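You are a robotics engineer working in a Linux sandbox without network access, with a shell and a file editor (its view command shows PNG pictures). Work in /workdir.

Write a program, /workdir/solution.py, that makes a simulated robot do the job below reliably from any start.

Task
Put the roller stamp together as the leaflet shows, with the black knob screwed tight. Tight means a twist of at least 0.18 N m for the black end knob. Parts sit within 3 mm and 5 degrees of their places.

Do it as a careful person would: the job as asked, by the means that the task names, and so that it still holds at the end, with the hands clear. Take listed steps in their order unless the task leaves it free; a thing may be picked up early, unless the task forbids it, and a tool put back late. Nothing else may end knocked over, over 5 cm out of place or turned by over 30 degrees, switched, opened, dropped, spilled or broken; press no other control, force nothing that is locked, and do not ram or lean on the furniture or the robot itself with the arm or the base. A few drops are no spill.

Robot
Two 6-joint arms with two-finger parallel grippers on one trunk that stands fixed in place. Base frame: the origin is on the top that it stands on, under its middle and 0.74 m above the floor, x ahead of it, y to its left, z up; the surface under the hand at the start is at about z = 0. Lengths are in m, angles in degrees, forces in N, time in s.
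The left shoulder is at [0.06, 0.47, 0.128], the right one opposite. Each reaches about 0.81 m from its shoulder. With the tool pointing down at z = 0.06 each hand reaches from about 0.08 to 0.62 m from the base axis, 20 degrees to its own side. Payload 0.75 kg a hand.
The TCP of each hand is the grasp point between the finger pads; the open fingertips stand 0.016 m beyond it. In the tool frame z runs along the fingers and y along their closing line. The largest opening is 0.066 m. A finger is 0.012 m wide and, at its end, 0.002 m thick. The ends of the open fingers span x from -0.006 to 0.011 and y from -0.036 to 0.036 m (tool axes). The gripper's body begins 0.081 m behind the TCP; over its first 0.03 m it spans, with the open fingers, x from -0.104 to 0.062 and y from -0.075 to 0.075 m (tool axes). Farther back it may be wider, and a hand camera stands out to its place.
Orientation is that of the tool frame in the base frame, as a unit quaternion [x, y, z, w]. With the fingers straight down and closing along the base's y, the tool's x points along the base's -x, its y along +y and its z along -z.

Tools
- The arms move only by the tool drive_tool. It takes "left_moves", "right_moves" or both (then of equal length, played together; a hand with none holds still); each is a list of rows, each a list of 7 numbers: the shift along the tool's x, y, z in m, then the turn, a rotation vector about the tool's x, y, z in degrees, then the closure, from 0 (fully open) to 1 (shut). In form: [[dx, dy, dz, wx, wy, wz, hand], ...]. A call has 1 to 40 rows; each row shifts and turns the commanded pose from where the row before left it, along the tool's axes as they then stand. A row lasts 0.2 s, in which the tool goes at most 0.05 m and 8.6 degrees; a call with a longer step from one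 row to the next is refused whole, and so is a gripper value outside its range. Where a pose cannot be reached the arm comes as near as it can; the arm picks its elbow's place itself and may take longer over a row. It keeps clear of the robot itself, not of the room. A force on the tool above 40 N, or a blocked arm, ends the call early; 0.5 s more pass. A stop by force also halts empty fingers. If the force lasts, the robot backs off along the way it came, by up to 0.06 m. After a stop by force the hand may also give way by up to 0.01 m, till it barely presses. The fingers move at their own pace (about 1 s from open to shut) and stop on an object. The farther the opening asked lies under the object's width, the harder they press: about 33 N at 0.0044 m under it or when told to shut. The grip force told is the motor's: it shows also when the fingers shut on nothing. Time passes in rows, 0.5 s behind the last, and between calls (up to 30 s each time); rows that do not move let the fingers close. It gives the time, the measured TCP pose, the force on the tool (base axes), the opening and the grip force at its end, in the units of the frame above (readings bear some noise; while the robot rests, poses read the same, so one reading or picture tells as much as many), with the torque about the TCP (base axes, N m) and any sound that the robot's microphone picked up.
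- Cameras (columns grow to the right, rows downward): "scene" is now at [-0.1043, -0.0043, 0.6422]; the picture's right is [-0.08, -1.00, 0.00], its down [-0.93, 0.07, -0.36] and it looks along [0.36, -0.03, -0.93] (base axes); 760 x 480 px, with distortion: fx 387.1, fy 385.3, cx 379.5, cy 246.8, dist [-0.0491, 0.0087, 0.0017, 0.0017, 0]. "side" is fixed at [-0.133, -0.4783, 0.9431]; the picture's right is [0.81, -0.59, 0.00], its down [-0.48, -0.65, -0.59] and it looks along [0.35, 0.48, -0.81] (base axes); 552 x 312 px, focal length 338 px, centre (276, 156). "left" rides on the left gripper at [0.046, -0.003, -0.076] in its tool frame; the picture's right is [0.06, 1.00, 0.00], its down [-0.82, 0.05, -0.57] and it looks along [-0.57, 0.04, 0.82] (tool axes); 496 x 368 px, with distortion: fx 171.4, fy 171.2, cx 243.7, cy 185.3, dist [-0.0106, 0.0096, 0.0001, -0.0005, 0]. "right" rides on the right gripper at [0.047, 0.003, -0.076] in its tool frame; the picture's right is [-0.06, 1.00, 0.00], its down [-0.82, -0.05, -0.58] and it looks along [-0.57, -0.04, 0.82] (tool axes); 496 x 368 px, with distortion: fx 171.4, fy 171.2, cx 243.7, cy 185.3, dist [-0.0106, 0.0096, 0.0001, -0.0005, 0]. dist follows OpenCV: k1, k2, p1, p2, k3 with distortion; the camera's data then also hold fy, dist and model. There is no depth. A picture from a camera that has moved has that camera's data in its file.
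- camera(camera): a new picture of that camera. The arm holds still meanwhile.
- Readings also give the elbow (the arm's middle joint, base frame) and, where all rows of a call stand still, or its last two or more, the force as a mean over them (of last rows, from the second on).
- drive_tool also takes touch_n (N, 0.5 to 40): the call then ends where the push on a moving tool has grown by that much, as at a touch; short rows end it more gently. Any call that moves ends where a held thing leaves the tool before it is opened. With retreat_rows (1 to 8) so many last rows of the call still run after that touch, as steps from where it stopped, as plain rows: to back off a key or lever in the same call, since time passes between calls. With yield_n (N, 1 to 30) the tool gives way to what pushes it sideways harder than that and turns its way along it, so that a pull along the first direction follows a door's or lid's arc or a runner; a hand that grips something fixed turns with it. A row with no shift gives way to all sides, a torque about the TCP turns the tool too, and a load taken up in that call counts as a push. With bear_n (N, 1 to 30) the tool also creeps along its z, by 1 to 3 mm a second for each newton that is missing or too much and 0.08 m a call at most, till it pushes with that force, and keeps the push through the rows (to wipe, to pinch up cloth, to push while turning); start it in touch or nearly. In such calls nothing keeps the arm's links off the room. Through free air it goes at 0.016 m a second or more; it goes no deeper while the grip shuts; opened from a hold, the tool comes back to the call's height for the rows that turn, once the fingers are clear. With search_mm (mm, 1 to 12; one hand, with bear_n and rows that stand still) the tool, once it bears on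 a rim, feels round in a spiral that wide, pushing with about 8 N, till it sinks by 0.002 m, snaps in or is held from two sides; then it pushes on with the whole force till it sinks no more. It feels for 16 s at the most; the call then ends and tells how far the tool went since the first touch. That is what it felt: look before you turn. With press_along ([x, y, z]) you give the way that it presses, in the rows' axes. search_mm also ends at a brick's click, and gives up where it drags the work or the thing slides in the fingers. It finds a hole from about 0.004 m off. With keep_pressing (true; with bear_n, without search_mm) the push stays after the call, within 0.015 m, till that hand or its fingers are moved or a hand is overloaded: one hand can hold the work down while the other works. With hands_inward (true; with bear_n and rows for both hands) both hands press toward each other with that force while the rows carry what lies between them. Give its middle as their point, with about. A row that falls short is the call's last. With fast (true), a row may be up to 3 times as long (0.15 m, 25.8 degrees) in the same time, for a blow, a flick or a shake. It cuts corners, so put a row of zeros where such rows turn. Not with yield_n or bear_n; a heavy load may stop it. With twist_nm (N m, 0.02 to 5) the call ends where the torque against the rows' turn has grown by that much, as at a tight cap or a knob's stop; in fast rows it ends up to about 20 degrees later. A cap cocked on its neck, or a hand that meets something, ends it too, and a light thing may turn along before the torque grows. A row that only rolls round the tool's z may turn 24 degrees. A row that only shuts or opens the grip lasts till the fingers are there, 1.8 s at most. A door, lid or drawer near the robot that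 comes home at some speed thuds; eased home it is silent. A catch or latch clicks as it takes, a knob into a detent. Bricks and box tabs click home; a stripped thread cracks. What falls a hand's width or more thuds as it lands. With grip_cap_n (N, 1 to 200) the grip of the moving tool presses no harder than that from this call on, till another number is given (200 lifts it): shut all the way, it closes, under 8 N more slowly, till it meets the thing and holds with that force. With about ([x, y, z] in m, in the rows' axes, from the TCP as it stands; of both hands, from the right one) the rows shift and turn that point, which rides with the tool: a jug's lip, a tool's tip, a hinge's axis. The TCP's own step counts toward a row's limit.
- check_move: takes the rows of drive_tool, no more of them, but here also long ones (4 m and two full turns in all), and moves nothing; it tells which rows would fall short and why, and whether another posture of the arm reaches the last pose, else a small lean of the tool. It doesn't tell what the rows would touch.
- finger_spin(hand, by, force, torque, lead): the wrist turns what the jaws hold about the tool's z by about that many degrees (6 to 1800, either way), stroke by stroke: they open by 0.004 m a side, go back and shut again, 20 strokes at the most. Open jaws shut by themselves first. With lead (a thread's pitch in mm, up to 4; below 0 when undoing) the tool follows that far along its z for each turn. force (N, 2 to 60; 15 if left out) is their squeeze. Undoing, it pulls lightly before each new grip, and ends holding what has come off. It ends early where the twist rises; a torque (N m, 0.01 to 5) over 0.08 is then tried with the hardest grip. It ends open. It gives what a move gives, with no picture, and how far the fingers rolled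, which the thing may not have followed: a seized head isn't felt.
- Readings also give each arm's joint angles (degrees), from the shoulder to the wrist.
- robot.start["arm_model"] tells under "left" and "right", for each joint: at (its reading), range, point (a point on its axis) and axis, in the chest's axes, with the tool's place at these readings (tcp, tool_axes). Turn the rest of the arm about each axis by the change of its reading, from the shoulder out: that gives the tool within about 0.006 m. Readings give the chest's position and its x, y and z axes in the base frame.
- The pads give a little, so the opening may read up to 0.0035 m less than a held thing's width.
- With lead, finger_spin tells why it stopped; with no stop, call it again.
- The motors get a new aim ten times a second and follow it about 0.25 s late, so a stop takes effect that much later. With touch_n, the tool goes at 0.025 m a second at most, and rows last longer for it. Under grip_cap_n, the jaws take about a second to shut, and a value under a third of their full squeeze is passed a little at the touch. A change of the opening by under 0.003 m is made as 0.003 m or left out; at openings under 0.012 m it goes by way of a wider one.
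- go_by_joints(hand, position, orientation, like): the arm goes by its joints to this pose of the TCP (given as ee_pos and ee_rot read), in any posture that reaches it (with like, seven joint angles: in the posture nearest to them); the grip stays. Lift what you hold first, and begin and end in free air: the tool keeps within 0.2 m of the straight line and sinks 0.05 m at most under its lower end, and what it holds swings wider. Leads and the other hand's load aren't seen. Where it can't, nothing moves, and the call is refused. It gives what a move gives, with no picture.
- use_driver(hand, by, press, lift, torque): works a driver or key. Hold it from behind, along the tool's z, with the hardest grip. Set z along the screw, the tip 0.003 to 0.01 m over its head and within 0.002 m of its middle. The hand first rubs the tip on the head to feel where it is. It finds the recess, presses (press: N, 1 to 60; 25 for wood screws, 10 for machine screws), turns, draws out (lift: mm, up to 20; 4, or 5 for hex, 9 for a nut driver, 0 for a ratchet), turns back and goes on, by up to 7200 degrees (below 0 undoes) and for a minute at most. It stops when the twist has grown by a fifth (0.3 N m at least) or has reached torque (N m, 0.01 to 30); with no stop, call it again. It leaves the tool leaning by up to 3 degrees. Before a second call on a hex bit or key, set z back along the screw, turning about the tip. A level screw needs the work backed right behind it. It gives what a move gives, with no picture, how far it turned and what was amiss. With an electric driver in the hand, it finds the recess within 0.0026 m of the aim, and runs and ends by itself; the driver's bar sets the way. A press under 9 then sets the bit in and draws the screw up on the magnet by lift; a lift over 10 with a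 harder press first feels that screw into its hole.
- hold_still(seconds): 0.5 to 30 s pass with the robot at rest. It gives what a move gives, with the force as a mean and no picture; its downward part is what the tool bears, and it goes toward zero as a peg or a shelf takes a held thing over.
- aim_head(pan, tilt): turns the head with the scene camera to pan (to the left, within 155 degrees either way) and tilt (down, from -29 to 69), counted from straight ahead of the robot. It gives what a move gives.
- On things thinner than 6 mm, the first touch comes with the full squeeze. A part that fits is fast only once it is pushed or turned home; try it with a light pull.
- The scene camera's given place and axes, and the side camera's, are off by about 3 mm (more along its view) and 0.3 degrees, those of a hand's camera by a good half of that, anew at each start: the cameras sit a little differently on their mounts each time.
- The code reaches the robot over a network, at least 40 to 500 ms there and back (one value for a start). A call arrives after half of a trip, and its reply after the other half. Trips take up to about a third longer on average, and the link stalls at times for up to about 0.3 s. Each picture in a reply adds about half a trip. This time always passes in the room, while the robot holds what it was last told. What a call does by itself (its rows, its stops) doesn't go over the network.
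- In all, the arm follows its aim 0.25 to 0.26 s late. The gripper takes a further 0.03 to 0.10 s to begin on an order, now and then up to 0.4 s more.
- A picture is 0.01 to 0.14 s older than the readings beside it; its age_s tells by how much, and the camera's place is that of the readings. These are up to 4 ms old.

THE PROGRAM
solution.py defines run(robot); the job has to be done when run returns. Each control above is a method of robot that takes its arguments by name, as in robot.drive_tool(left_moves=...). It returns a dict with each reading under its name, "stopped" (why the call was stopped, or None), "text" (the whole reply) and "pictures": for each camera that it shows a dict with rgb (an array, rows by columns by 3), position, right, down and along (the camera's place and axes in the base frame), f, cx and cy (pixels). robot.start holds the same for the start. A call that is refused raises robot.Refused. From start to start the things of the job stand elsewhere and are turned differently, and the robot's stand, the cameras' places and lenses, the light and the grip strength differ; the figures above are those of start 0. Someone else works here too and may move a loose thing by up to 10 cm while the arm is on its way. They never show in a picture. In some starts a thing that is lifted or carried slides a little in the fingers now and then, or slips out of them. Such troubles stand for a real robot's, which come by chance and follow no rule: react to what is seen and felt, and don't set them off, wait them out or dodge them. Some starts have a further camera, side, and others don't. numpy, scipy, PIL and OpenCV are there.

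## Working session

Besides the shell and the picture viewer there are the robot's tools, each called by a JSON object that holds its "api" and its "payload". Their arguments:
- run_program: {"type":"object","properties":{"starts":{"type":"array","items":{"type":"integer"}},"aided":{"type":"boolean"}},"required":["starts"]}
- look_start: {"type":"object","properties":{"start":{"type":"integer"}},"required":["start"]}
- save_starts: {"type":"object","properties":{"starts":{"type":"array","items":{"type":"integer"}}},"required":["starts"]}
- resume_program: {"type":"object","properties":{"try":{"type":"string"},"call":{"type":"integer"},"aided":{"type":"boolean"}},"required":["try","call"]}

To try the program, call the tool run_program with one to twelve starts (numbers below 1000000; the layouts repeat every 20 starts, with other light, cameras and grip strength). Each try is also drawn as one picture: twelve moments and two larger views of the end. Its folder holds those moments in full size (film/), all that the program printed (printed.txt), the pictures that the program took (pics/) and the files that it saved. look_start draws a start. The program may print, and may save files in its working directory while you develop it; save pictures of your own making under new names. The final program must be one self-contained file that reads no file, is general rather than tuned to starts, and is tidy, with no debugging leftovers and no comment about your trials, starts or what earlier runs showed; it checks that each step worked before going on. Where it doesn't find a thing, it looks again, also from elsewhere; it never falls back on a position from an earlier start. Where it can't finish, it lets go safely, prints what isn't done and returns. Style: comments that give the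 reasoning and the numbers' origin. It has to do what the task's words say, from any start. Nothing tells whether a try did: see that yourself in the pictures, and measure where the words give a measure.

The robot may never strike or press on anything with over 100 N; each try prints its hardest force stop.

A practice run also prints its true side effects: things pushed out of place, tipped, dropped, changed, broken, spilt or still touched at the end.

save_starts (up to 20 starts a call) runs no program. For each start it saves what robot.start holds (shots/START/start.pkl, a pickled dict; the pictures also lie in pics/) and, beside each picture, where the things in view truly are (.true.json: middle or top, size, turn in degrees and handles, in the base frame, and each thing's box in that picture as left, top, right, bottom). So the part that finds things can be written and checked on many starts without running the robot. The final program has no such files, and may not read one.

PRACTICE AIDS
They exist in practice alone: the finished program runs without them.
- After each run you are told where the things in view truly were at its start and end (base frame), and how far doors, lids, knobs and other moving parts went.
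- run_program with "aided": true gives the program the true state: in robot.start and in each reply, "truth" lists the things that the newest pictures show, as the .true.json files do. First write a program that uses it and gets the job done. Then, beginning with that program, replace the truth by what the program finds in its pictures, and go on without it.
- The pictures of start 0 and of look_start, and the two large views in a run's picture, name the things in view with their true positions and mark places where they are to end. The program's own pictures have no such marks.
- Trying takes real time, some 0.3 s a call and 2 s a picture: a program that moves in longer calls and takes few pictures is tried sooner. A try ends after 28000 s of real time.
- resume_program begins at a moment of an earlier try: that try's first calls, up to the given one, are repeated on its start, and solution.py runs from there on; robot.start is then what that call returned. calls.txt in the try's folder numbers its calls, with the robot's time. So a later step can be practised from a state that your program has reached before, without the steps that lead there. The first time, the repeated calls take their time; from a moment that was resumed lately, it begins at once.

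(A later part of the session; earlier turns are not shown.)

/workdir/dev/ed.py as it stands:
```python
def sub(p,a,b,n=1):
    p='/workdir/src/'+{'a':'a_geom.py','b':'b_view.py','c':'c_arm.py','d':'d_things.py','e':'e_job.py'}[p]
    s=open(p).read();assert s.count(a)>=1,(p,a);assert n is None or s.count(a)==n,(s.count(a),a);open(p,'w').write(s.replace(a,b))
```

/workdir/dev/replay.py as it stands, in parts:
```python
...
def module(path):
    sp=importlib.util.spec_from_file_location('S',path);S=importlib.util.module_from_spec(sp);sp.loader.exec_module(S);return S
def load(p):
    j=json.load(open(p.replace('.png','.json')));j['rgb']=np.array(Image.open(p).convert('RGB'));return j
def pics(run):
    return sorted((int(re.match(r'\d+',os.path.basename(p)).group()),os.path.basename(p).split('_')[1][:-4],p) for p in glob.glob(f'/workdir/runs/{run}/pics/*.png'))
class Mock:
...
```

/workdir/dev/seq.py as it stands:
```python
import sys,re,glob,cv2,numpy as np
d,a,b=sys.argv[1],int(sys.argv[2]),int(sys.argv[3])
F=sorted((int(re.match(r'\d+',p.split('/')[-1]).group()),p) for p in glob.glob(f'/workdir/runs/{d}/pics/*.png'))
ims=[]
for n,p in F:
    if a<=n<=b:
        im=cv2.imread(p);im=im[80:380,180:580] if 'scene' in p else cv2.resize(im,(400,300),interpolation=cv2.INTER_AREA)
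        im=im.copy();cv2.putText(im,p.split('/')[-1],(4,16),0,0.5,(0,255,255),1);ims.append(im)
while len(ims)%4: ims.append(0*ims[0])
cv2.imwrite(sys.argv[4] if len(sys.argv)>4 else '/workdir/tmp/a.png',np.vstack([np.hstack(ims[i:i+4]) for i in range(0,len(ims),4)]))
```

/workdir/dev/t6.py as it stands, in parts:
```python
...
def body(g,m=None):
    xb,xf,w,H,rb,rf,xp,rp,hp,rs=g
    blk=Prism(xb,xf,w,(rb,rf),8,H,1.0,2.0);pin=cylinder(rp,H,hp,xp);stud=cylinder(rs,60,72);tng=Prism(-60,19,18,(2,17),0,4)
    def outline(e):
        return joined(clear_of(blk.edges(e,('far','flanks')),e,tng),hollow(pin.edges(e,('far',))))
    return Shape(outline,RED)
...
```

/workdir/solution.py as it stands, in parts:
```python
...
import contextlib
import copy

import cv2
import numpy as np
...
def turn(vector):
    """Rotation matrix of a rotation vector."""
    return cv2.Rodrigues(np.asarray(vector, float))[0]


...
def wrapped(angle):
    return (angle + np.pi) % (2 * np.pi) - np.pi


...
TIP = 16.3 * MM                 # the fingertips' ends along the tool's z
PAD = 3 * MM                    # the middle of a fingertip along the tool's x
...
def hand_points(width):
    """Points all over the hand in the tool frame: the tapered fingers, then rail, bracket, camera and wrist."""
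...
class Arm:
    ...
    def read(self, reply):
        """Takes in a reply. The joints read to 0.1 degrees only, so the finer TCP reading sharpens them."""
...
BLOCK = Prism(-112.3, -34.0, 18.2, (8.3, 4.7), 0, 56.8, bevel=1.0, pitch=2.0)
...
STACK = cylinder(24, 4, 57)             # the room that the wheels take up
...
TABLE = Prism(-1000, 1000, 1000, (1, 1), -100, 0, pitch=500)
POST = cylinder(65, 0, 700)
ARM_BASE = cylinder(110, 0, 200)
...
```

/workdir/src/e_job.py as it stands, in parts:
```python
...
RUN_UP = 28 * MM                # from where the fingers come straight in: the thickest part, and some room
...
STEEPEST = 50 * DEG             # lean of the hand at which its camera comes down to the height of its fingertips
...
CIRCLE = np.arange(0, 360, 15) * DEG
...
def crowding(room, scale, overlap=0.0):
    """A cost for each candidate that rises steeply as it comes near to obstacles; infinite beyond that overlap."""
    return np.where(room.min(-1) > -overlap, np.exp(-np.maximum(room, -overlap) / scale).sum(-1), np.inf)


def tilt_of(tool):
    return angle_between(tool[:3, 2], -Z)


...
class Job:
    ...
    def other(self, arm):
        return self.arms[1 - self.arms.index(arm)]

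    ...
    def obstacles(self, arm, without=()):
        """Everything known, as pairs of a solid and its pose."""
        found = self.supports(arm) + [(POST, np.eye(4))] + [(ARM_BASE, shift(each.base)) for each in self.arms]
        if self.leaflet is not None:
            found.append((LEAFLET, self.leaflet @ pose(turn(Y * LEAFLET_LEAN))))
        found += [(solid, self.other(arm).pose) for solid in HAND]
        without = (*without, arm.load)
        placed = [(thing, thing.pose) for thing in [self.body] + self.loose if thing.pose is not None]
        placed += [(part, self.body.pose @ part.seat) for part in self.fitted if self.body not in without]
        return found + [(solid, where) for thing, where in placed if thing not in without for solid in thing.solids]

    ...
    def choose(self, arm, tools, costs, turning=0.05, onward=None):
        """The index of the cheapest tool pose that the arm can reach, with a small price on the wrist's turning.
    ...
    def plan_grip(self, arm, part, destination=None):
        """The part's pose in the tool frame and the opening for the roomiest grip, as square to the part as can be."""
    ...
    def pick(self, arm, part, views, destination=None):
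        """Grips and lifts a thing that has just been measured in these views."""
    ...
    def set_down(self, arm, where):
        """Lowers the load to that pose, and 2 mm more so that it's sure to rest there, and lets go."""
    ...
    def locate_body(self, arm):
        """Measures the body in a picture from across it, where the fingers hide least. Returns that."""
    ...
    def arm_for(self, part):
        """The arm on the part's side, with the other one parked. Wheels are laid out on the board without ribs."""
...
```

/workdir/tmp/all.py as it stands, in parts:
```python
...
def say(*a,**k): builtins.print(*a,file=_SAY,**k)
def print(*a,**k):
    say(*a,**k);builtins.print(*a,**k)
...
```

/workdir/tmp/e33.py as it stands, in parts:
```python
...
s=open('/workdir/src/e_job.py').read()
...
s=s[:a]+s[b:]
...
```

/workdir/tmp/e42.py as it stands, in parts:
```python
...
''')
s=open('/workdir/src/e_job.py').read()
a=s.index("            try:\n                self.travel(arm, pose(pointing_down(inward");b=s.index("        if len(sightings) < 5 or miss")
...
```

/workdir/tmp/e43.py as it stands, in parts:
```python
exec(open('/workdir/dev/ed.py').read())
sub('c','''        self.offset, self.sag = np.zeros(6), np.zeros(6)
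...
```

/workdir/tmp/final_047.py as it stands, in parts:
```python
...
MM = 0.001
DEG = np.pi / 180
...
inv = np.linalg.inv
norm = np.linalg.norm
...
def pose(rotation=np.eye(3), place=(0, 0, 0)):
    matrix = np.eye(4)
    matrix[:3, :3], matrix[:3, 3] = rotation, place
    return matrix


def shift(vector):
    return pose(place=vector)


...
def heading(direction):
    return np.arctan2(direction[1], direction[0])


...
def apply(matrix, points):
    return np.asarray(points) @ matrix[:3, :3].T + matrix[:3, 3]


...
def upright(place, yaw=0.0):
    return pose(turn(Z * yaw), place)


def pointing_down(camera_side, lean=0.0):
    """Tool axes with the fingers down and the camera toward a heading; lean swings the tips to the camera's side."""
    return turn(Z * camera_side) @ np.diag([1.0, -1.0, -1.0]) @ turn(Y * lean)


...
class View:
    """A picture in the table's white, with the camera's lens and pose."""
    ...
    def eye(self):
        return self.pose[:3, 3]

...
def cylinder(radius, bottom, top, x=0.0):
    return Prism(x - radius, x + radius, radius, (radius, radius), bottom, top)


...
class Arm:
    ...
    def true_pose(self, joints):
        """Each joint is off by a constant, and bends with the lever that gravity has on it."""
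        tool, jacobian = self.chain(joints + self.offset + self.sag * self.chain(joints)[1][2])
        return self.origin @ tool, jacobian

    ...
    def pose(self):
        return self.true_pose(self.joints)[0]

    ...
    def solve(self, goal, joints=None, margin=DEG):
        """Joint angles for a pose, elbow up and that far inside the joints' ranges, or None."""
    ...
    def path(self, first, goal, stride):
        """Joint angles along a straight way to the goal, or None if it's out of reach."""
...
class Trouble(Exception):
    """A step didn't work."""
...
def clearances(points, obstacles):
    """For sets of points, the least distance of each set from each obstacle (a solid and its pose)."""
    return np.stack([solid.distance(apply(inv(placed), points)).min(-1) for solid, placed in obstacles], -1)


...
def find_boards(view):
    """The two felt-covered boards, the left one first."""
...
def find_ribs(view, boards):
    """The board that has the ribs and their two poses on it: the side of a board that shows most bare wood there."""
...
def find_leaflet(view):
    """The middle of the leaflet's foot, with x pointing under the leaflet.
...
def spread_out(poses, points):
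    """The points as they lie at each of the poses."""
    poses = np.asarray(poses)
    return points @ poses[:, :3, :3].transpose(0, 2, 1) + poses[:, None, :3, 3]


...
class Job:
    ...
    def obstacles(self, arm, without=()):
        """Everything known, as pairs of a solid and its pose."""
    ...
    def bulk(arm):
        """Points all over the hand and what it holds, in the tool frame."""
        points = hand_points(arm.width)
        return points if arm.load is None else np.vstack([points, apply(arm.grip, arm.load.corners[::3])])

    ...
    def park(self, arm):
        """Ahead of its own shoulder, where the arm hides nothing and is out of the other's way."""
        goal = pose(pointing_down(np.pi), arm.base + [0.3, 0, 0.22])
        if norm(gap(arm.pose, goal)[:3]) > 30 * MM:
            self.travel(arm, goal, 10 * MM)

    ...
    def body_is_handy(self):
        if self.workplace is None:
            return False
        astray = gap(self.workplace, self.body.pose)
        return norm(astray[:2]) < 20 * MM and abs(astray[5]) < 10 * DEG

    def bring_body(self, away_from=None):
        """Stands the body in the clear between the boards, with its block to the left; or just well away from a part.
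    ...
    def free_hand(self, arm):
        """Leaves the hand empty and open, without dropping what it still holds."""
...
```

{"api": "run_program", "payload": {"starts": [4000,7040,7057,4063,4168,5073,301,7022]}}

```text
start 4000: the program ran to its end; ended at 901 s after 638 calls; force stops 0; side effects: none; picture: runs/050_start4000/film.png
truly, at the start (base frame, m): roller stamp body middle [0.267, 0.052, 0.036], turned -32.0 degrees; teal dot wheel middle [0.351, 0.267, 0.015], turned -30.0 degrees; white spacer middle [0.171, -0.209, 0.013], turned -77.0 degrees; yellow star wheel middle [0.267, 0.265, 0.015], turned 95.0 degrees; white spacer middle [0.185, -0.273, 0.013], turned -63.0 degrees; pink heart wheel middle [0.177, 0.303, 0.014], turned -147.0 degrees; side plate middle [0.297, -0.158, 0.019], turned 108.0 degrees; black end knob middle [0.294, -0.268, 0.017], turned -13.0 degrees; spacer board middle [0.242, -0.193, 0.009], turned -82.0 degrees; wheel board middle [0.268, 0.234, 0.005], turned -94.0 degrees; roller stamp leaflet middle [0.485, -0.017, 0.133], turned -88.0 degrees
truly, at the end (base frame, m): roller stamp body middle [0.218, 0.018, 0.036], turned -103.0 degrees; teal dot wheel middle [0.207, -0.029, 0.01], turned -44.0 degrees; white spacer middle [0.207, -0.028, 0.04], turned -41.0 degrees; yellow star wheel middle [0.207, -0.028, 0.03], turned -167.0 degrees; white spacer middle [0.207, -0.029, 0.02], turned -3.0 degrees; pink heart wheel middle [0.208, -0.028, 0.05], turned 144.0 degrees; side plate middle [0.214, -0.001, 0.059], turned 77.0 degrees; black end knob middle [0.207, -0.028, 0.07], turned 21.0 degrees; wheel board middle [0.268, 0.234, 0.005], turned -94.0 degrees; spacer board middle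 [0.241, -0.193, 0.009], turned -82.0 degrees
Done: the stamp is together, and the knob took 0.26 N m.

start 7040: the program ran to its end; ended at 991 s after 665 calls; force stops 0; side effects: none; picture: runs/050_start7040/film.png
truly, at the start (base frame, m): roller stamp body middle [0.267, 0.052, 0.036], turned -32.0 degrees; teal dot wheel middle [0.351, 0.267, 0.015], turned -30.0 degrees; white spacer middle [0.171, -0.209, 0.013], turned -77.0 degrees; yellow star wheel middle [0.267, 0.265, 0.015], turned 95.0 degrees; white spacer middle [0.185, -0.273, 0.013], turned -63.0 degrees; pink heart wheel middle [0.177, 0.303, 0.014], turned -147.0 degrees; side plate middle [0.297, -0.158, 0.019], turned 108.0 degrees; black end knob middle [0.294, -0.268, 0.017], turned -13.0 degrees; wheel board middle [0.268, 0.234, 0.005], turned -94.0 degrees; spacer board middle [0.242, -0.193, 0.009], turned -82.0 degrees
truly, at the end (base frame, m): roller stamp body middle [0.212, 0.02, 0.036], turned -96.0 degrees; teal dot wheel middle [0.206, -0.028, 0.01], turned -2.0 degrees; white spacer middle [0.206, -0.028, 0.02], turned -81.0 degrees; yellow star wheel middle [0.207, -0.028, 0.03], turned -120.0 degrees; white spacer middle [0.206, -0.028, 0.04], turned 5.0 degrees; pink heart wheel middle [0.206, -0.028, 0.05], turned 148.0 degrees; side plate middle [0.21, 0.001, 0.059], turned 84.0 degrees; black end knob middle [0.206, -0.028, 0.07], turned -114.0 degrees; wheel board middle [0.268, 0.234, 0.005], turned -94.0 degrees; spacer board middle [0.242, -0.193, 0.009], turned -82.0 degrees
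Done: the stamp is together, and the knob took 0.26 N m.

start 7057: the program ran to its end; ended at 997 s after 718 calls; force stops 0; side effects: none; picture: runs/050_start7057/film.png
truly, at the start (base frame, m): roller stamp body middle [0.177, -0.089, 0.036], turned -141.0 degrees; teal dot wheel middle [0.235, 0.106, 0.015], turned -105.0 degrees; white spacer middle [0.212, -0.235, 0.013], turned -91.0 degrees; yellow star wheel middle [0.129, 0.089, 0.012], turned -101.0 degrees; white spacer middle [0.222, -0.296, 0.013], turned -12.0 degrees; pink heart wheel middle [0.13, 0.203, 0.015], turned -141.0 degrees; side plate middle [0.22, -0.224, 0.02], turned -68.0 degrees; black end knob middle [0.285, -0.346, 0.017], turned -111.0 degrees; wheel board middle [0.205, 0.19, 0.005], turned -90.0 degrees; spacer board middle [0.223, -0.285, 0.009], turned -91.0 degrees
truly, at the end (base frame, m): roller stamp body middle [0.219, -0.004, 0.036], turned -97.0 degrees; teal dot wheel middle [0.213, -0.052, 0.01], turned 95.0 degrees; yellow star wheel middle [0.214, -0.052, 0.03], turned 89.0 degrees; white spacer middle [0.214, -0.052, 0.02], turned -169.0 degrees; pink heart wheel middle [0.214, -0.052, 0.05], turned 45.0 degrees; side plate middle [0.217, -0.023, 0.059], turned -97.0 degrees; black end knob middle [0.213, -0.051, 0.07], turned -110.0 degrees; spacer board middle [0.223, -0.285, 0.009], turned -91.0 degrees; wheel board middle [0.205, 0.19, 0.005], turned -90.0 degrees
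Looking for something in the way: the second spacer isn't to be found.
Done: the stamp is together, and the knob took 0.26 N m.

start 4063: the program ran to its end; ended at 286 s after 145 calls; force stops 0; side effects: none; picture: runs/050_start4063/film.png
truly, at the start (base frame, m): roller stamp body middle [0.163, -0.046, 0.036], turned -125.0 degrees; teal dot wheel middle [0.24, 0.143, 0.015], turned -173.0 degrees; white spacer middle [0.21, -0.21, 0.013], turned -147.0 degrees; yellow star wheel middle [0.165, 0.263, 0.015], turned 140.0 degrees; white spacer middle [0.268, -0.371, 0.013], turned -11.0 degrees; pink heart wheel middle [0.139, 0.178, 0.015], turned 113.0 degrees; side plate middle [0.116, -0.27, 0.01], turned -51.0 degrees; black end knob middle [0.214, -0.309, 0.017], turned 75.0 degrees; spacer board middle [0.214, -0.286, 0.009], turned -86.0 degrees; bearing board middle [0.45, 0.36, 0.689], turned -90.0 degrees; wheel board middle [0.224, 0.194, 0.005], turned -88.0 degrees; brass bearing block middle [0.375, 0.28, 0.696], turned -93.0 degrees
truly, at the end (base frame, m): roller stamp body middle [0.077, -0.056, 0.036], turned -118.0 degrees; teal dot wheel middle [0.24, 0.143, 0.015], turned -173.0 degrees; white spacer middle [0.21, -0.21, 0.013], turned -147.0 degrees; yellow star wheel middle [0.165, 0.263, 0.015], turned 140.0 degrees; white spacer middle [0.268, -0.371, 0.013], turned -11.0 degrees; pink heart wheel middle [0.139, 0.178, 0.015], turned 113.0 degrees; side plate middle [0.116, -0.27, 0.01], turned -51.0 degrees; black end knob middle [0.214, -0.309, 0.017], turned 75.0 degrees; spacer board middle [0.214, -0.286, 0.009], turned -86.0 degrees; wheel board middle [0.224, 0.194, 0.005], turned -88.0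 degrees
Mishap: the right hand finds no room near [ 0.08  -0.041  0.05 ].
Mishap: the right hand finds no room near [ 0.08  -0.041  0.051].
Mishap: the right hand finds no room near [ 0.08  -0.041  0.05 ].
Mishap: the right hand finds no room near [ 0.08  -0.041  0.05 ].
Mishap: the right hand finds no room near [ 0.08  -0.042  0.05 ].
Mishap: the right hand finds no room near [ 0.081 -0.042  0.05 ].
Mishap: the right hand finds no room near [ 0.08  -0.041  0.05 ].
Mishap: the right hand finds no room near [ 0.081 -0.042  0.05 ].
Mishap: the right hand finds no room near [ 0.08  -0.042  0.05 ].
Mishap: the right hand finds no room near [ 0.08  -0.042  0.05 ].
Mishap: the right hand finds no room near [ 0.08  -0.041  0.05 ].
Mishap: the right hand finds no room near [ 0.081 -0.042  0.051].
Mishap: the right hand finds no room near [ 0.08  -0.042  0.05 ].
Not done: still to go on, in this order: teal wheel, first spacer, yellow wheel, second spacer, pink wheel, side plate, knob.

start 4168: the program ran to its end; ended at 940 s after 728 calls; force stops 0; side effects: none; picture: runs/050_start4168/film.png
truly, at the start (base frame, m): roller stamp body middle [0.227, -0.038, 0.036], turned 105.0 degrees; teal dot wheel middle [0.193, 0.314, 0.015], turned -74.0 degrees; white spacer middle [0.258, -0.302, 0.013], turned 147.0 degrees; yellow star wheel middle [0.338, 0.161, 0.015], turned -100.0 degrees; white spacer middle [0.168, -0.298, 0.01], turned 165.0 degrees; pink heart wheel middle [0.258, 0.17, 0.015], turned 171.0 degrees; side plate middle [0.249, -0.237, 0.012], turned -165.0 degrees; black end knob middle [0.302, -0.154, 0.017], turned -49.0 degrees; spacer board middle [0.266, -0.235, 0.009], turned -91.0 degrees; wheel board middle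 [0.264, 0.228, 0.005], turned -94.0 degrees
truly, at the end (base frame, m): roller stamp body middle [0.217, 0.018, 0.036], turned -96.0 degrees; teal dot wheel middle [0.212, -0.03, 0.01], turned -114.0 degrees; white spacer middle [0.212, -0.03, 0.02], turned 147.0 degrees; yellow star wheel middle [0.212, -0.03, 0.03], turned 84.0 degrees; white spacer middle [0.212, -0.03, 0.04], turned 42.0 degrees; pink heart wheel middle [0.212, -0.03, 0.05], turned -24.0 degrees; side plate middle [0.216, -0.001, 0.059], turned 84.0 degrees; black end knob middle [0.212, -0.03, 0.07], turned -143.0 degrees; spacer board middle [0.266, -0.229, 0.009], turned -91.0 degrees; wheel board middle [0.264, 0.228, 0.005], turned -94.0 degrees
Mishap: the side plate doesn't go on.
Done: the stamp is together, and the knob took 0.30 N m.

start 5073: the program ran to its end; ended at 1029 s after 815 calls; force stops 0; side effects: none; picture: runs/050_start5073/film.png
truly, at the start (base frame, m): roller stamp body middle [0.205, -0.043, 0.036], turned 87.0 degrees; teal dot wheel middle [0.299, 0.145, 0.015], turned 29.0 degrees; white spacer middle [0.173, -0.286, 0.013], turned 33.0 degrees; yellow star wheel middle [0.347, 0.262, 0.013], turned 2.0 degrees; white spacer middle [0.301, -0.362, 0.013], turned 128.0 degrees; pink heart wheel middle [0.194, 0.147, 0.015], turned 66.0 degrees; side plate middle [0.29, -0.24, 0.019], turned -25.0 degrees; black end knob middle [0.247, -0.337, 0.017], turned 96.0 degrees; spacer board middle [0.251, -0.281, 0.009], turned -84.0 degrees; roller stamp leaflet middle [0.472, -0.158, 0.133], turned -91.0 degrees; wheel board middle [0.237, 0.197, 0.005], turned -100.0 degrees
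truly, at the end (base frame, m): roller stamp body middle [0.216, 0.021, 0.036], turned -98.0 degrees; teal dot wheel middle [0.208, -0.027, 0.01], turned 141.0 degrees; white spacer middle [0.209, -0.027, 0.02], turned 168.0 degrees; yellow star wheel middle [0.209, -0.027, 0.03], turned -99.0 degrees; white spacer middle [0.209, -0.027, 0.04], turned 94.0 degrees; pink heart wheel middle [0.209, -0.026, 0.05], turned -126.0 degrees; side plate middle [0.213, 0.002, 0.059], turned -98.0 degrees; black end knob middle [0.209, -0.027, 0.07], turned 9.0 degrees; spacer board middle [0.251, -0.281, 0.009], turned -84.0 degrees; roller stamp leaflet middle [0.472, -0.158, 0.133], turned -91.0 degrees; wheel board middle [0.236, 0.198, 0.005], turned -100.0 degrees
Done: the stamp is together, and the knob took 0.27 N m.

start 301: the program ran to its end; ended at 949 s after 662 calls; force stops 0; side effects: none; picture: runs/050_start301/film.png
truly, at the start (base frame, m): roller stamp body middle [0.187, 0.054, 0.036], turned -142.0 degrees; teal dot wheel middle [0.203, 0.326, 0.014], turned -66.0 degrees; white spacer middle [0.274, -0.16, 0.01], turned 66.0 degrees; yellow star wheel middle [0.337, 0.296, 0.015], turned 105.0 degrees; white spacer middle [0.297, -0.254, 0.013], turned -113.0 degrees; pink heart wheel middle [0.217, 0.189, 0.015], turned -140.0 degrees; side plate middle [0.201, -0.217, 0.012], turned 59.0 degrees; black end knob middle [0.181, -0.332, 0.017], turned -66.0 degrees; spacer board middle [0.254, -0.256, 0.009], turned -94.0 degrees; roller stamp leaflet middle [0.519, -0.103, 0.133], turned -90.0 degrees; wheel board middle [0.262, 0.225, 0.005], turned -95.0 degrees
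truly, at the end (base frame, m): roller stamp body middle [0.215, 0.011, 0.036], turned -100.0 degrees; teal dot wheel middle [0.207, -0.036, 0.01], turned -100.0 degrees; white spacer middle [0.207, -0.036, 0.04], turned -113.0 degrees; yellow star wheel middle [0.207, -0.036, 0.03], turned 83.0 degrees; white spacer middle [0.207, -0.036, 0.02], turned -77.0 degrees; pink heart wheel middle [0.207, -0.036, 0.05], turned -9.0 degrees; side plate middle [0.212, -0.007, 0.059], turned 80.0 degrees; black end knob middle [0.207, -0.036, 0.07], turned 171.0 degrees; spacer board middle [0.254, -0.256, 0.009], turned -94.0 degrees; wheel board middle [0.262, 0.225, 0.005], turned -95.0 degrees; roller stamp leaflet middle [0.519, -0.103, 0.133], turned -90.0 degrees
Mishap: the right hand was stopped: stopped in row 1 (right hand): the held thing left the tool; the commanded pose is now the measured one.
Done: the stamp is together, and the knob took 0.29 N m.

start 7022: the program ran to its end; ended at 820 s after 614 calls; force stops 0; side effects: none; picture: runs/050_start7022/film.png
truly, at the start (base frame, m): roller stamp body middle [0.186, 0.035, 0.036], turned 102.0 degrees; teal dot wheel middle [0.219, 0.206, 0.014], turned 115.0 degrees; white spacer middle [0.242, -0.281, 0.013], turned 21.0 degrees; yellow star wheel middle [0.293, 0.232, 0.015], turned -171.0 degrees; white spacer middle [0.118, -0.271, 0.013], turned 134.0 degrees; pink heart wheel middle [0.185, 0.336, 0.015], turned -17.0 degrees; side plate middle [0.193, -0.141, 0.012], turned -144.0 degrees; black end knob middle [0.154, -0.226, 0.017], turned 83.0 degrees; wheel board middle [0.216, 0.302, 0.005], turned -78.0 degrees; spacer board middle [0.205, -0.193, 0.009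], turned -97.0 degrees; roller stamp leaflet middle [0.462, 0.043, 0.133], turned -91.0 degrees
truly, at the end (base frame, m): roller stamp body middle [0.219, 0.024, 0.036], turned -98.0 degrees; teal dot wheel middle [0.212, -0.024, 0.01], turned 95.0 degrees; white spacer middle [0.212, -0.024, 0.04], turned 92.0 degrees; yellow star wheel middle [0.212, -0.024, 0.03], turned 21.0 degrees; white spacer middle [0.212, -0.024, 0.02], turned -13.0 degrees; pink heart wheel middle [0.212, -0.024, 0.05], turned -103.0 degrees; side plate middle [0.216, 0.005, 0.059], turned 82.0 degrees; black end knob middle [0.212, -0.024, 0.07], turned 91.0 degrees; wheel board middle [0.216, 0.302, 0.005], turned -78.0 degrees; spacer board middle [0.208, -0.198, 0.009], turned -97.0 degrees; roller stamp leaflet middle [0.462, 0.043, 0.133], turned -91.0 degrees
Done: the stamp is together, and the knob took 0.28 N m.
```

```bash
cd /workdir && python dev/seq.py 050_start4063 50 95 tmp/a.png; sed -n '48,80p' runs/050_start4063/calls.txt | tr '\n' ';'
```

```text
48 105.6 s drive_tool;49 106.8 s aim_head;50 106.9 s camera;51 112.3 s drive_tool;52 113.2 s drive_tool;53 113.3 s camera;54 114.5 s drive_tool;55 115.5 s drive_tool;56 119.7 s drive_tool;57 120.8 s aim_head;58 120.9 s camera;59 126.6 s drive_tool;60 126.7 s camera;61 127.9 s drive_tool;62 128.9 s drive_tool;63 133.1 s drive_tool;64 134.2 s aim_head;65 134.3 s camera;66 140.1 s drive_tool;67 140.9 s drive_tool;68 141.0 s camera;69 142.3 s drive_tool;70 143.3 s drive_tool;71 147.6 s drive_tool;72 148.8 s aim_head;73 148.9 s camera;74 154.6 s drive_tool;75 155.5 s drive_tool;76 155.6 s camera;77 156.8 s drive_tool;78 157.8 s drive_tool;79 161.9 s drive_tool;80 163.1 s aim_head;
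```

View /workdir/tmp/a.png

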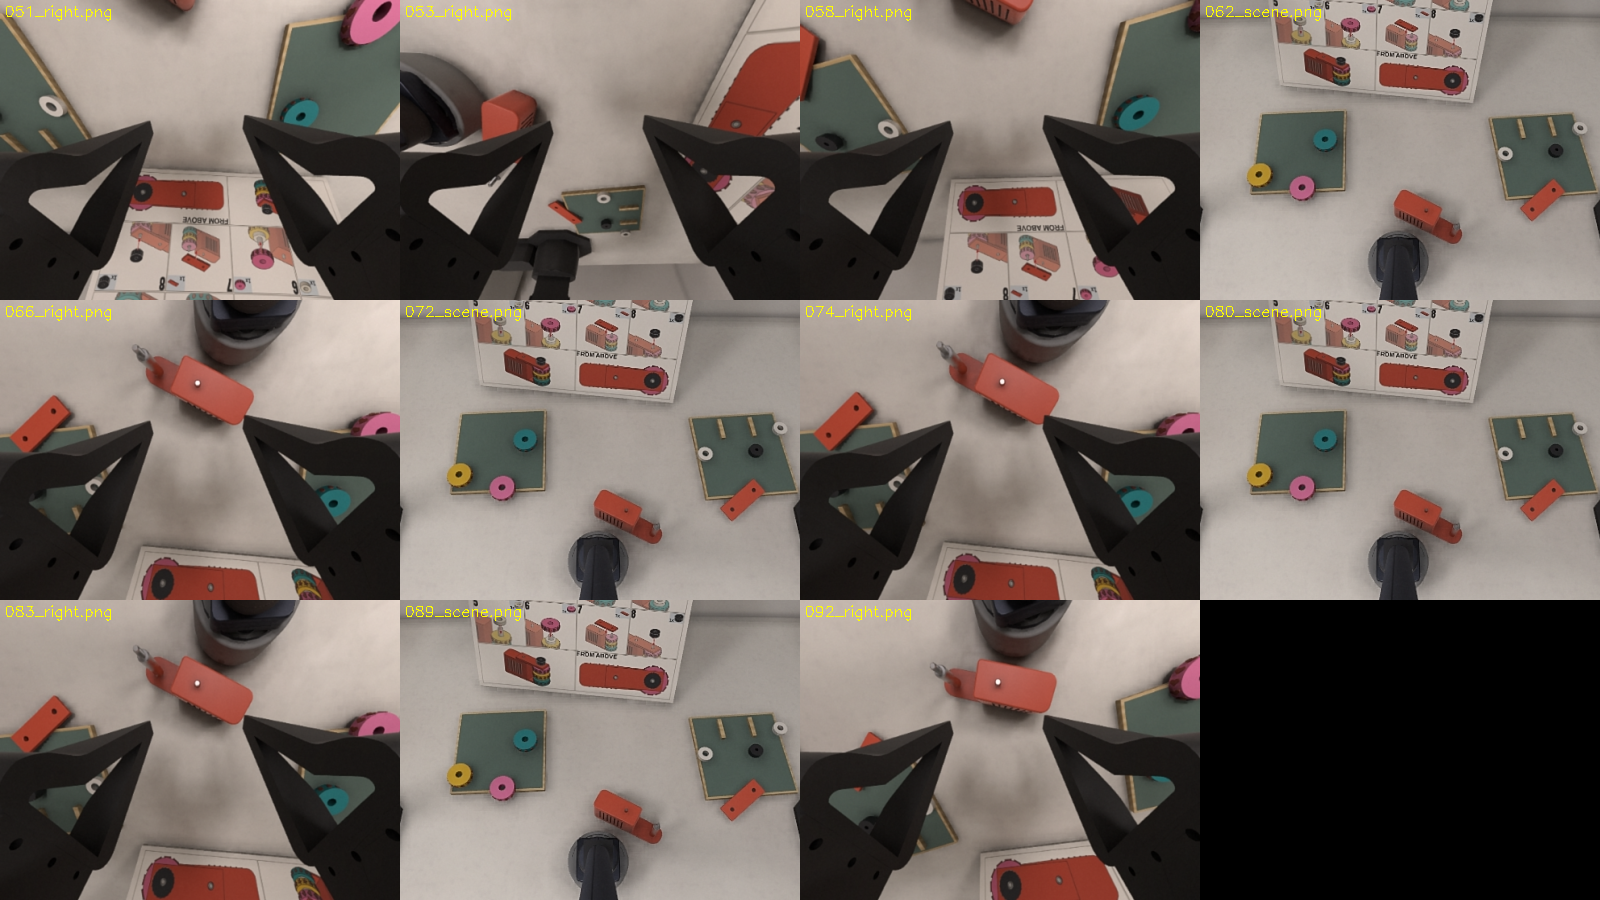

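```bash
cd /workdir && cat > dev/bodycov.py <<'E'
"""Offline: for bodies displaced by up to 10 cm, does the plan find looks, grips and ways?"""
import os;os.environ['OMP_NUM_THREADS']=os.environ['OPENBLAS_NUM_THREADS']='1'
import sys,time;sys.path.insert(0,'/workdir/dev')
from replay import *
from multiprocessing import Pool
S=module(sys.argv[1]);MM=S.MM;DEG=S.DEG
class Ideal(S.Arm):
    def drive(s,rows,**k): return None
    def move(s,goal,stride=30*MM,free=True):
        st=s.path(s.joints,goal,stride)
        if st is None: raise S.Trouble(f"can't reach {goal[:3,3].round(3)}")
        pts=s.job.bulk(s)
        s.job.post=min(s.job.post,np.linalg.norm(S.spread_out([s.true_pose(j)[0] for j in st],pts)[...,:2],axis=-1).min())
        before=s.pose;s.joints=st[-1]
        if s.load is None and s.closure==1: s.job.true=s.pose@S.inv(before)@s.job.true
        if s.load is not None: s.job.true=s.pose@s.grip
    has_landed=False
    def set_fingers(s,w):
        s.closure=float(np.clip(1-w/S.OPEN,0,1));s.width=w if w else 0.035
    def look(s):
        class V: pass
        v=V();v.eye=(s.pose@s.told_mount)[:3,3];return v
S.Arm=Ideal
class F:
    def __init__(s,views,shape,prior,*a,**k): s.pose=prior;s.score=1
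RealFit=S.Fit
class J(S.Job):
    def measure_grip(s,arm,fresh=False): return arm.look()
    def measure_body(s,*a): s.body.pose=S.upright(s.true[:3,3]*[1,1,0],S.heading(s.true[:3,0]));return True
    def overviews(s):
        for a in s.arms: s.park(a)
        yield None
    def update(s,v): return s.measure_body()
    def clear_way(s,t): raise S.Trouble('clear_way')
def world(n):
    S.Fit=RealFit
    start=pickle.load(open(f'/workdir/shots/{7000+n}/start.pkl','rb'))
    P=[p for r in sorted(os.listdir('/workdir/runs')) if r[:3] in('036','037') and int(r[9:])%20==n for k,c,p in pics(r) if c=='scene' and k>0]
    job=J(Mock(start));v=S.View(load(P[0]));job.boards=job.left.boards=job.right.boards=S.find_boards(v)
    job.leaflet,job.ribs=S.find_leaflet(v),S.find_ribs(v,job.boards);S.Job.update(job,v);S.Fit=F
    return job
def one(n):
    rng=np.random.default_rng(n);job=world(n);home=job.body.pose;out=[]
    for a in job.arms: a.job=job
    while len(out)<int(sys.argv[2]):
        r,a=0.1*np.sqrt(rng.uniform(0.25,1)),rng.uniform(0,7)
        b=S.shift([r*np.cos(a),r*np.sin(a),0])@home@S.shift([-.047,0,0])@S.upright((0,0,0),rng.uniform(-20,20)*DEG)@S.shift([.047,0,0])
        pts=S.apply(b,job.body.corners[::3]);job.body.pose=b
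        for a in job.arms: a.load=None;a.closure=0;a.width=0.066;a.joints=a.solve(S.pose(S.pointing_down(np.pi),a.base+[0.3,0,0.22]))
        obs=[o for o in job.obstacles(job.left,[job.body]) if o[0] not in(S.TABLE,S.POST)]+[(S.cylinder(52,0,100),np.eye(4))]
        if S.clearances(pts,obs).min()<2*MM: continue
        job.true=b;job.workplace=None;job.post=1;log=[];job.setbacks=0
        for k in range(4):
            try: job.bring_body();log.append('ok')
            except S.Trouble as t:
                log.append(str(t)[:46]);job.setbacks+=1
                try:
                    for a in job.arms: job.free_hand(a)
                except S.Trouble as t: log.append('free:'+str(t))
            job.measure_body()
            if job.body_is_handy(): break
        w=S.apply(b,job.body.waist)
        out.append((n,job.body_is_handy(),(w[:2]/MM).round(),round(S.heading(b[:3,0])/DEG),round(job.post/MM),log))
    return out
if __name__=='__main__':
    with Pool(2) as p: O=sum(p.map(one,range(20),1),[])
    for o in O:
        if o[5]!=['ok']: print(*o[:5],o[5][0],'|',o[5][-1],len(o[5]))
    print(len(O),'failed',sum(not o[1] for o in O),'nearest to post axis',min(o[4] for o in O))
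E
time python dev/bodycov.py tmp/final_047.py 25 2>&1 | tail -90
```

```text
2 False [129. -39.] 89 87 the right hand finds no room near [ 0.129 -0.0 | the right hand finds no room near [ 0.129 -0.0 4
2 False [107.  -8.] 111 112 the right hand finds no room near [ 0.106 -0.0 | the right hand finds no room near [ 0.106 -0.0 4
2 False [128. -12.] 92 87 the right hand finds no room near [ 0.128 -0.0 | the right hand finds no room near [ 0.128 -0.0 4
2 False [123. -36.] 85 89 the right hand finds no room near [ 0.124 -0.0 | the right hand finds no room near [ 0.124 -0.0 4
3 False [117.  -7.] -125 120 the right hand finds no room near [ 0.115 -0.0 | the right hand finds no room near [ 0.115 -0.0 4
3 False [101. -49.] -112 117 the right hand finds no room near [ 0.1   -0.0 | the right hand finds no room near [ 0.1   -0.0 4
12 False [ 68. -59.] -132 96 the right hand finds no room near [ 0.066 -0.0 | the right hand finds no room near [ 0.066 -0.0 4
12 False [ 49. -69.] -137 92 the right hand finds no room near [ 0.047 -0.0 | the right hand finds no room near [ 0.047 -0.0 4
12 False [ 57. -87.] -151 109 the right hand finds no room near [ 0.055 -0.0 | the right hand finds no room near [ 0.055 -0.0 4
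12 False [ 91. -33.] -138 105 the right hand finds no room near [ 0.089 -0.0 | the right hand finds no room near [ 0.089 -0.0 4
13 False [112. -90.] 78 95 the right hand finds no room near [ 0.112 -0.0 | the right hand finds no room near [ 0.112 -0.0 4
13 False [267.  -3.] 70 226 the right hand finds no room near [ 0.268 -0.0 | the right hand finds no room near [ 0.268 -0.0 4
13 False [271. -19.] 73 230 the right hand finds no room near [ 0.272 -0.0 | the right hand finds no room near [ 0.272 -0.0 4
13 False [110. -77.] 73 87 the right hand finds no room near [ 0.111 -0.0 | the right hand finds no room near [ 0.111 -0.0 4
13 False [117. -10.] 79 130 the right hand finds no room near [ 0.118 -0.0 | the right hand finds no room near [ 0.118 -0.0 4
13 False [115. -52.] 68 85 the right hand finds no room near [ 0.116 -0.0 | the right hand finds no room near [ 0.116 -0.0 4
13 False [124. -65.] 81 95 the right hand finds no room near [ 0.125 -0.0 | the right hand finds no room near [ 0.125 -0.0 4
14 False [94. 13.] -89 101 the left hand finds no room near [0.094 0.011  | the left hand finds no room near [0.094 0.011  4
14 False [82. 13.] -76 88 the left hand finds no room near [0.083 0.011  | the left hand finds no room near [0.083 0.011  4
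14 False [97. -9.] -90 102 the right hand finds no room near [ 0.097 -0.0 | the right hand finds no room near [ 0.097 -0.0 4
14 False [82. 23.] -89 93 the left hand finds no room near [0.083 0.021  | the left hand finds no room near [0.083 0.021  4
16 False [269. -14.] 69 227 the right hand finds no room near [ 0.27  -0.0 | the right hand finds no room near [ 0.27  -0.0 4
16 False [280.  -3.] 58 179 the right hand finds no room near [ 0.281 -0.0 | the right hand finds no room near [ 0.281 -0.0 4
16 False [308. -17.] 63 252 the right hand finds no room near [ 0.309 -0.0 | the right hand finds no room near [ 0.309 -0.0 4
16 False [311. -15.] 69 270 the right hand finds no room near [ 0.312 -0.0 | the right hand finds no room near [ 0.312 -0.0 4
500 failed 25 nearest to post axis 56
real	3m15.816s
user	6m15.214s
sys	0m3.518s
```

```bash
cd /workdir && grep -n "def body_is_handy" -A 36 src/e_job.py; grep -n "def plan_grip" -A 24 src/e_job.py
```

```text
484:    def body_is_handy(self):
485-        if self.workplace is None:
486-            return False
487-        astray = gap(self.workplace, self.body.pose)
488-        return norm(astray[:2]) < 20 * MM and abs(astray[5]) < 10 * DEG
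489-
490-    def bring_body(self, away_from=None):
491-        """Stands the body in the clear between the boards, with its block to the left; or just well away from a part.
492-
493-        Both hands have to reach the axle from above, which they do only near the middle, and the left one
494-        the block from behind. With the body's heading above -90 degrees, its wrist would be straight for that.
495-        """
496-        slack = 0.0 if away_from is None else 0.06
497-        places = [upright((x, y, 0), -100 * DEG) for x in np.arange(0.19 - slack / 3, 0.211 + slack, 0.02)
498-                  for y in np.arange(-0.06 - slack, 0.021 + slack, 0.01)]
499-        points = spread_out(places, np.vstack([BLOCK.corners, STACK.corners])[::4])
500-        arm = self.arm_for(self.body)
501-        beside = [each for each in self.obstacles(arm, [self.body]) if each[0] is not TABLE]
502-        costs = crowding(clearances(points, beside), 12 * MM)
503-        costs += [10 * norm(place[:2, 3] - [0.205, -0.025]) for place in places]
504-        if away_from is not None:
505-            costs += 5 * crowding(clearances(points, [(away_from.solids[0], away_from.pose)]), 25 * MM)
506-        if np.isinf(costs.min()):
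507-            return self.clear_way(self.body)
508-        place = places[np.argmin(costs)]
509-        self.pick(arm, self.body, [self.locate_body(arm)], place)
510-        self.set_down(arm, place)
511-        self.workplace = place if away_from is None else None
512-        self.locate_body(arm)
513-
514-    # ------------------------------------------------------------ putting parts on
515-
516-    def measure_body(self, view, spread, swing):
517-        """Refits the body, expected within that spread and swing of yaw, standing flat. Tells whether it showed."""
518-        view = copy.deepcopy(view)
519-        for part in self.fitted:
520-            for solid in part.solids:
357:    def plan_grip(self, arm, part, destination=None):
358-        """The part's pose in the tool frame and the opening for the roomiest grip, as square to the part as can be."""
359-        options = []
360-        for side in CIRCLE if part.is_round else (0, np.pi):
361-            for lean in np.arange(-150, 151, 7.5) * DEG:
362-                if tilt_of(part.pose @ pose(pointing_down(side, lean))) > STEEPEST:
363-                    continue
364-                for rank, reach in enumerate(part.reaches):
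365-                    grip = shift([PAD, 0, TIP - reach]) @ inv(pose(pointing_down(side, lean), part.waist))
366-                    options.append((grip, 0.25 * rank + 2 * abs(lean) + 0.5 * (lean != 0)))
367-        tools = [part.pose @ inv(grip) for grip, _ in options]
368-        onward = None if destination is None else [destination @ inv(grip) for grip, _ in options] * 2
369-        obstacles, costs, openings = self.obstacles(arm), [], part.width + np.array([13, 7]) * MM
370-        for opening in openings:
371-            # The hand needs room on its way in, too. The arm is soft enough for a fingertip to brush something.
372-            points = np.vstack([hand_points(opening), hand_points(opening) - Z * RUN_UP])
373-            costs += list(crowding(clearances(spread_out(tools, points), obstacles), 2.5 * MM, 1.5 * MM)
374-                          + [cost for _, cost in options])
375-        best = self.choose(arm, tools * 2, np.array(costs), onward=onward)
376-        say("   grip: cost %.2f" % costs[best], "tilt %.0f" % (tilt_of(tools[best % len(tools)]) / DEG), "open", openings[best // len(tools)], "in hand %.0f" % (angle_between(options[best % len(tools)][0][:3, 2], -Z) / DEG))  # dev
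377-        return options[best % len(tools)][0], openings[best // len(tools)]
378-
379-    def holds(self, arm, part):
380-        """The opening reads up to 3.5 mm under a held width."""
381-        return -5 * MM < arm.width - part.width < 2 * MM
```

```bash
cd /workdir && cat > tmp/e44.py <<'E'
exec(open('/workdir/dev/ed.py').read())
s=open('/workdir/src/e_job.py').read()
a=s.index("    def bring_body(self");b=s.index("    # ------------------------------------------------------------ putting parts on")
sub('e',s[a:b],'''    def place_for_body(self, left_over, away_from):
        """The roomiest place between the boards for the body, with that share of its turn still to do. None if there is none.

        Both hands have to reach the axle from above, which they do only near the middle, and the left one
        the block from behind. With the body's heading above -90 degrees, its wrist would be straight for that.
        """
        slack, yaw = 0.0 if away_from is None else 0.06, -100 * DEG
        swing = upright(self.body.waist, left_over * wrapped(heading(self.body.pose[:3, 0]) - yaw)) @ shift(-self.body.waist)
        axles = np.array([(x, y, 0) for x in np.arange(0.19 - slack / 3, 0.211 + slack, 0.02)
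                          for y in np.arange(-0.06 - slack, 0.021 + slack, 0.01)])
        places = [upright(axle, yaw) @ swing for axle in axles]
        points = spread_out(places, np.vstack([BLOCK.corners, STACK.corners])[::4])
        beside = [each for each in self.obstacles(self.left, [self.body]) if each[0] is not TABLE]
        costs = crowding(clearances(points, beside), 12 * MM) + 10 * norm(axles - [0.205, -0.025, 0], axis=1)
        if away_from is not None:
            costs += 5 * crowding(clearances(points, [(away_from.solids[0], away_from.pose)]), 25 * MM)
        return None if np.isinf(costs.min()) else places[np.argmin(costs)]

    def plans_for_body(self, away_from):
        """Arms and places for moving the body: with all of its turn if a grip suits both ends, else with half or none."""
        nearer = self.arm_for(self.body)
        self.park(nearer)
        for left_over in (0, 0.5, 1):
            place = self.place_for_body(left_over, away_from)
            if place is None and not left_over:
                return
            for arm in () if place is None else (nearer, self.other(nearer)):
                with contextlib.suppress(Blocked):
                    self.plan_grip(arm, self.body, place)
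                    yield arm, place, left_over

    def bring_body(self, away_from=None):
        """Stands the body in the clear between the boards, with its block to the left; or just well away from a part."""
        # After every two mishaps the next plan gets its turn.
        plans = list(itertools.islice(self.plans_for_body(away_from), self.setbacks // 2 % 3 + 1))
        if not plans:
            return self.clear_way(self.body)
        arm, place, left_over = plans[-1]
        say("   body plan", arm.side, left_over, len(plans))  # dev
        self.pick(arm, self.body, [self.locate_body(arm)], place)
        self.set_down(arm, place)
        self.workplace = place if away_from is None and not left_over else None
        self.locate_body(arm)

''')
sub('a','import copy\n','import copy\nimport itertools\n')
sub('e','''        options = []
        for side in CIRCLE if part.is_round else (0, np.pi):
            for lean in np.arange(-150, 151, 7.5) * DEG:
                if tilt_of(part.pose @ pose(pointing_down(side, lean))) > STEEPEST:
                    continue
                for rank, reach in enumerate(part.reaches):
                    grip = shift([PAD, 0, TIP - reach]) @ inv(pose(pointing_down(side, lean), part.waist))
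                    options.append((grip, 0.25 * rank + 2 * abs(lean) + 0.5 * (lean != 0)))
''','''        # Where the robot's post stands right beside the body, only the block's rear end can be had.
        waists = [(part.waist, 0.0)] + [(part.waist - X * 35 * MM, 2.0)] * (part is self.body)
        options = []
        for side in CIRCLE if part.is_round else (0, np.pi):
            for lean in np.arange(-150, 151, 7.5) * DEG:
                if tilt_of(part.pose @ pose(pointing_down(side, lean))) > STEEPEST:
                    continue
                for (rank, reach), (waist, price) in itertools.product(enumerate(part.reaches), waists):
                    grip = shift([PAD, 0, TIP - reach]) @ inv(pose(pointing_down(side, lean), waist))
                    options.append((grip, price + 0.25 * rank + 2 * abs(lean) + 0.5 * (lean != 0)))
''')
sub('e','''        best = self.choose(arm, tools * 2, np.array(costs), onward=onward)
''','''        if onward:
            room = clearances(spread_out(onward, hand_points(openings[0])), self.obstacles(arm, [part]))
            costs += crowding(room, 2.5 * MM)
        best = self.choose(arm, tools * 2, np.array(costs), onward=onward)
''')
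sub('e','''[(POST, np.eye(4))] + [(ARM_BASE, shift(each.base)) for each in self.arms]''','''[(POST, arm.origin)] + [(ARM_BASE, shift(each.base)) for each in self.arms]''')
sub('e','''        obstacles, costs, openings = self.obstacles(arm), [], part.width + np.array([13, 7]) * MM
        for opening in openings:
            # The hand needs room on its way in, too. The arm is soft enough for a fingertip to brush something.
            points = np.vstack([hand_points(opening), hand_points(opening) - Z * RUN_UP])
            costs += list(crowding(clearances(spread_out(tools, points), obstacles), 2.5 * MM, 1.5 * MM)
                          + [cost for _, cost in options])
''','''        obstacles, costs, openings = self.obstacles(arm), np.zeros(0), part.width + np.array([13, 7]) * MM
        for opening in openings:
            # The hand needs room on its way in, too. The arm is soft enough for a fingertip to brush something.
            points = np.vstack([hand_points(opening), hand_points(opening) - Z * RUN_UP])
            room = clearances(spread_out(tools, points), obstacles)
            costs = np.r_[costs, crowding(room, 2.5 * MM, 1.5 * MM) + [cost for _, cost in options]]
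''')
sub('e','self.choose(arm, tools * 2, np.array(costs), onward=onward)','self.choose(arm, tools * 2, costs, onward=onward)')
E
python tmp/e44.py && python dev/build.py final && cp solution.py tmp/v44.py && awk 'length>125' solution.py; timeout 570 python dev/bodycov.py tmp/v44.py 25 2>&1 | tail -60
```

```text
        """The roomiest place between the boards for the body, with that share of its turn still to do. None if there is none.
12 False [ 49. -69.] -137 1000 clear_way | clear_way 4
12 False [ 57. -87.] -151 1000 the left hand finds no room near [ 0.041 -0.07 | the left hand finds no room near [ 0.041 -0.07 4
13 True [117. -10.] 79 69 ok | ok 2
13 True [115. -52.] 68 59 ok | ok 2
14 False [94. 13.] -89 1000 clear_way | clear_way 4
14 False [82. 13.] -76 1000 clear_way | clear_way 4
14 False [97. -9.] -90 1000 clear_way | clear_way 4
14 False [82. 23.] -89 1000 clear_way | clear_way 4
500 failed 6 nearest to post axis 56
```

```bash
cd /workdir && cat > tmp/bc2.py <<'E'
import sys;sys.argv=['x','/workdir/solution.py','1'];sys.path.insert(0,'/workdir/dev')
from bodycov import *
np.set_printoptions(suppress=True,linewidth=160,precision=0)
job=world(14)
for a in job.arms: a.job=job;a.joints=a.solve(S.pose(S.pointing_down(np.pi),a.base+[0.3,0,0.22]))
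for x,y,h in((94,13,-89),(82,13,-76)):
  job.body.pose=S.upright((x*MM,y*MM,0),h*DEG)@S.shift([.062,0,0]);print(x,y,h)
  dest=job.place_for_body(0,None)
  for side,sg in((0,1),(np.pi,-1)):
    for lean in(15,22.5,30,37.5,45):
        t=job.body.pose@S.pose(S.pointing_down(side,sg*lean*DEG),job.body.waist-S.X*.035)@S.shift([-S.PAD,0,-S.TIP+.01])
        d=dest@S.inv(job.body.pose)@t
        pts=np.vstack([S.hand_points(.0434),S.hand_points(.0434)-S.Z*S.RUN_UP])
        r=S.clearances(S.spread_out([t],pts),job.obstacles(job.left))[0]
        f=lambda a,g:(lambda j:None if j is None else j/DEG)(a.solve(g,margin=-1))
        print(round(side),lean,'room %.0f'%(r.min()/MM),r.argmin(),'L',f(job.left,t),f(job.left,d),'R',f(job.right,t))
print(job.left.limits/DEG)
E
python tmp/bc2.py
```

```text
94 13 -89
0 15 room -11 5 L [ 85.  12. 112.   2.  41. 175.] [ 63.  15. 107.  12.  46. 135.] R [ 87.  53.  40.  -1. 102.  -4.]
0 22.5 room -1 5 L [ 85.   9. 119.   3.  30. 173.] [ 61.  13. 112.  23.  39. 125.] R None
0 30 room 3 13 L [ 84.   6. 125.   7.  19. 169.] [ 58.  12. 117.  37.  33. 110.] R None
0 37.5 room 3 13 L [ 84.   5. 131.  25.   7. 151.] [ 56.  11. 122.  57.  31.  90.] R None
0 45 room 3 13 L [  84.    5.  136.  -33.   -7. -151.] [ 53.  12. 126.  77.  32.  68.] R None
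3 15 room -16 5 L [ 85.  12. 111.   2.  42.  -5.] [ 64.  16. 105.  12.  47. -44.] R [ 87.  51.  44.  -1. 100. 176.]
3 22.5 room -8 5 L [ 85.   9. 117.   3.  31.  -7.] [ 61.  14. 111.  22.  40. -54.] R [ 87.  65.  19.  -2. 119. 175.]
3 30 room -9 5 L [ 84.   7. 124.   7.  20. -11.] [ 59.  12. 116.  36.  34. -68.] R None
3 37.5 room -7 5 L [ 84.   6. 129.  21.   8. -25.] [ 56.  11. 121.  55.  31. -88.] R None
3 45 room 1 5 L [ 84.   5. 135. -39.  -6.  35.] [  54.   12.  125.   76.   32. -110.] R None
82 13 -76
0 15 room -32 5 L [  90.   12.  112.   -5.   42. -162.] [ 63.  15. 107.  12.  46. 135.] R [ 90.  52.  43.  -4. 100. -14.]
0 22.5 room -23 5 L [  91.    9.  118.  -11.   31. -157.] [ 61.  13. 112.  23.  39. 125.] R [ 91.  67.  16.  -6. 120. -15.]
0 30 room -17 5 L [  92.    7.  124.  -23.   21. -145.] [ 58.  12. 117.  37.  33. 110.] R None
0 37.5 room -12 5 L [  93.    6.  130.  -53.   13. -114.] [ 56.  11. 122.  57.  31.  90.] R None
0 45 room -9 5 L [  95.    6.  135. -108.   14.  -58.] [ 53.  12. 126.  77.  32.  68.] R None
3 15 room -38 5 L [ 90.  13. 111.  -5.  42.  17.] [ 64.  16. 105.  12.  47. -44.] R [ 90.  50.  46.  -4.  98. 166.]
3 22.5 room -28 5 L [ 91.  10. 117. -11.  32.  23.] [ 61.  14. 111.  22.  40. -54.] R [ 90.  61.  27.  -6. 114. 165.]
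3 30 room -22 5 L [ 92.   7. 123. -21.  22.  34.] [ 59.  12. 116.  36.  34. -68.] R None
3 37.5 room -20 5 L [ 93.   6. 129. -49.  14.  62.] [ 56.  11. 121.  55.  31. -88.] R None
3 45 room -18 5 L [  94.    6.  134. -103.   13.  117.] [  54.   12.  125.   76.   32. -110.] R None
[[-175. -104.   18. -175.    6. -175.]
 [ 175.   70.  178.  175.  126.  175.]]
```

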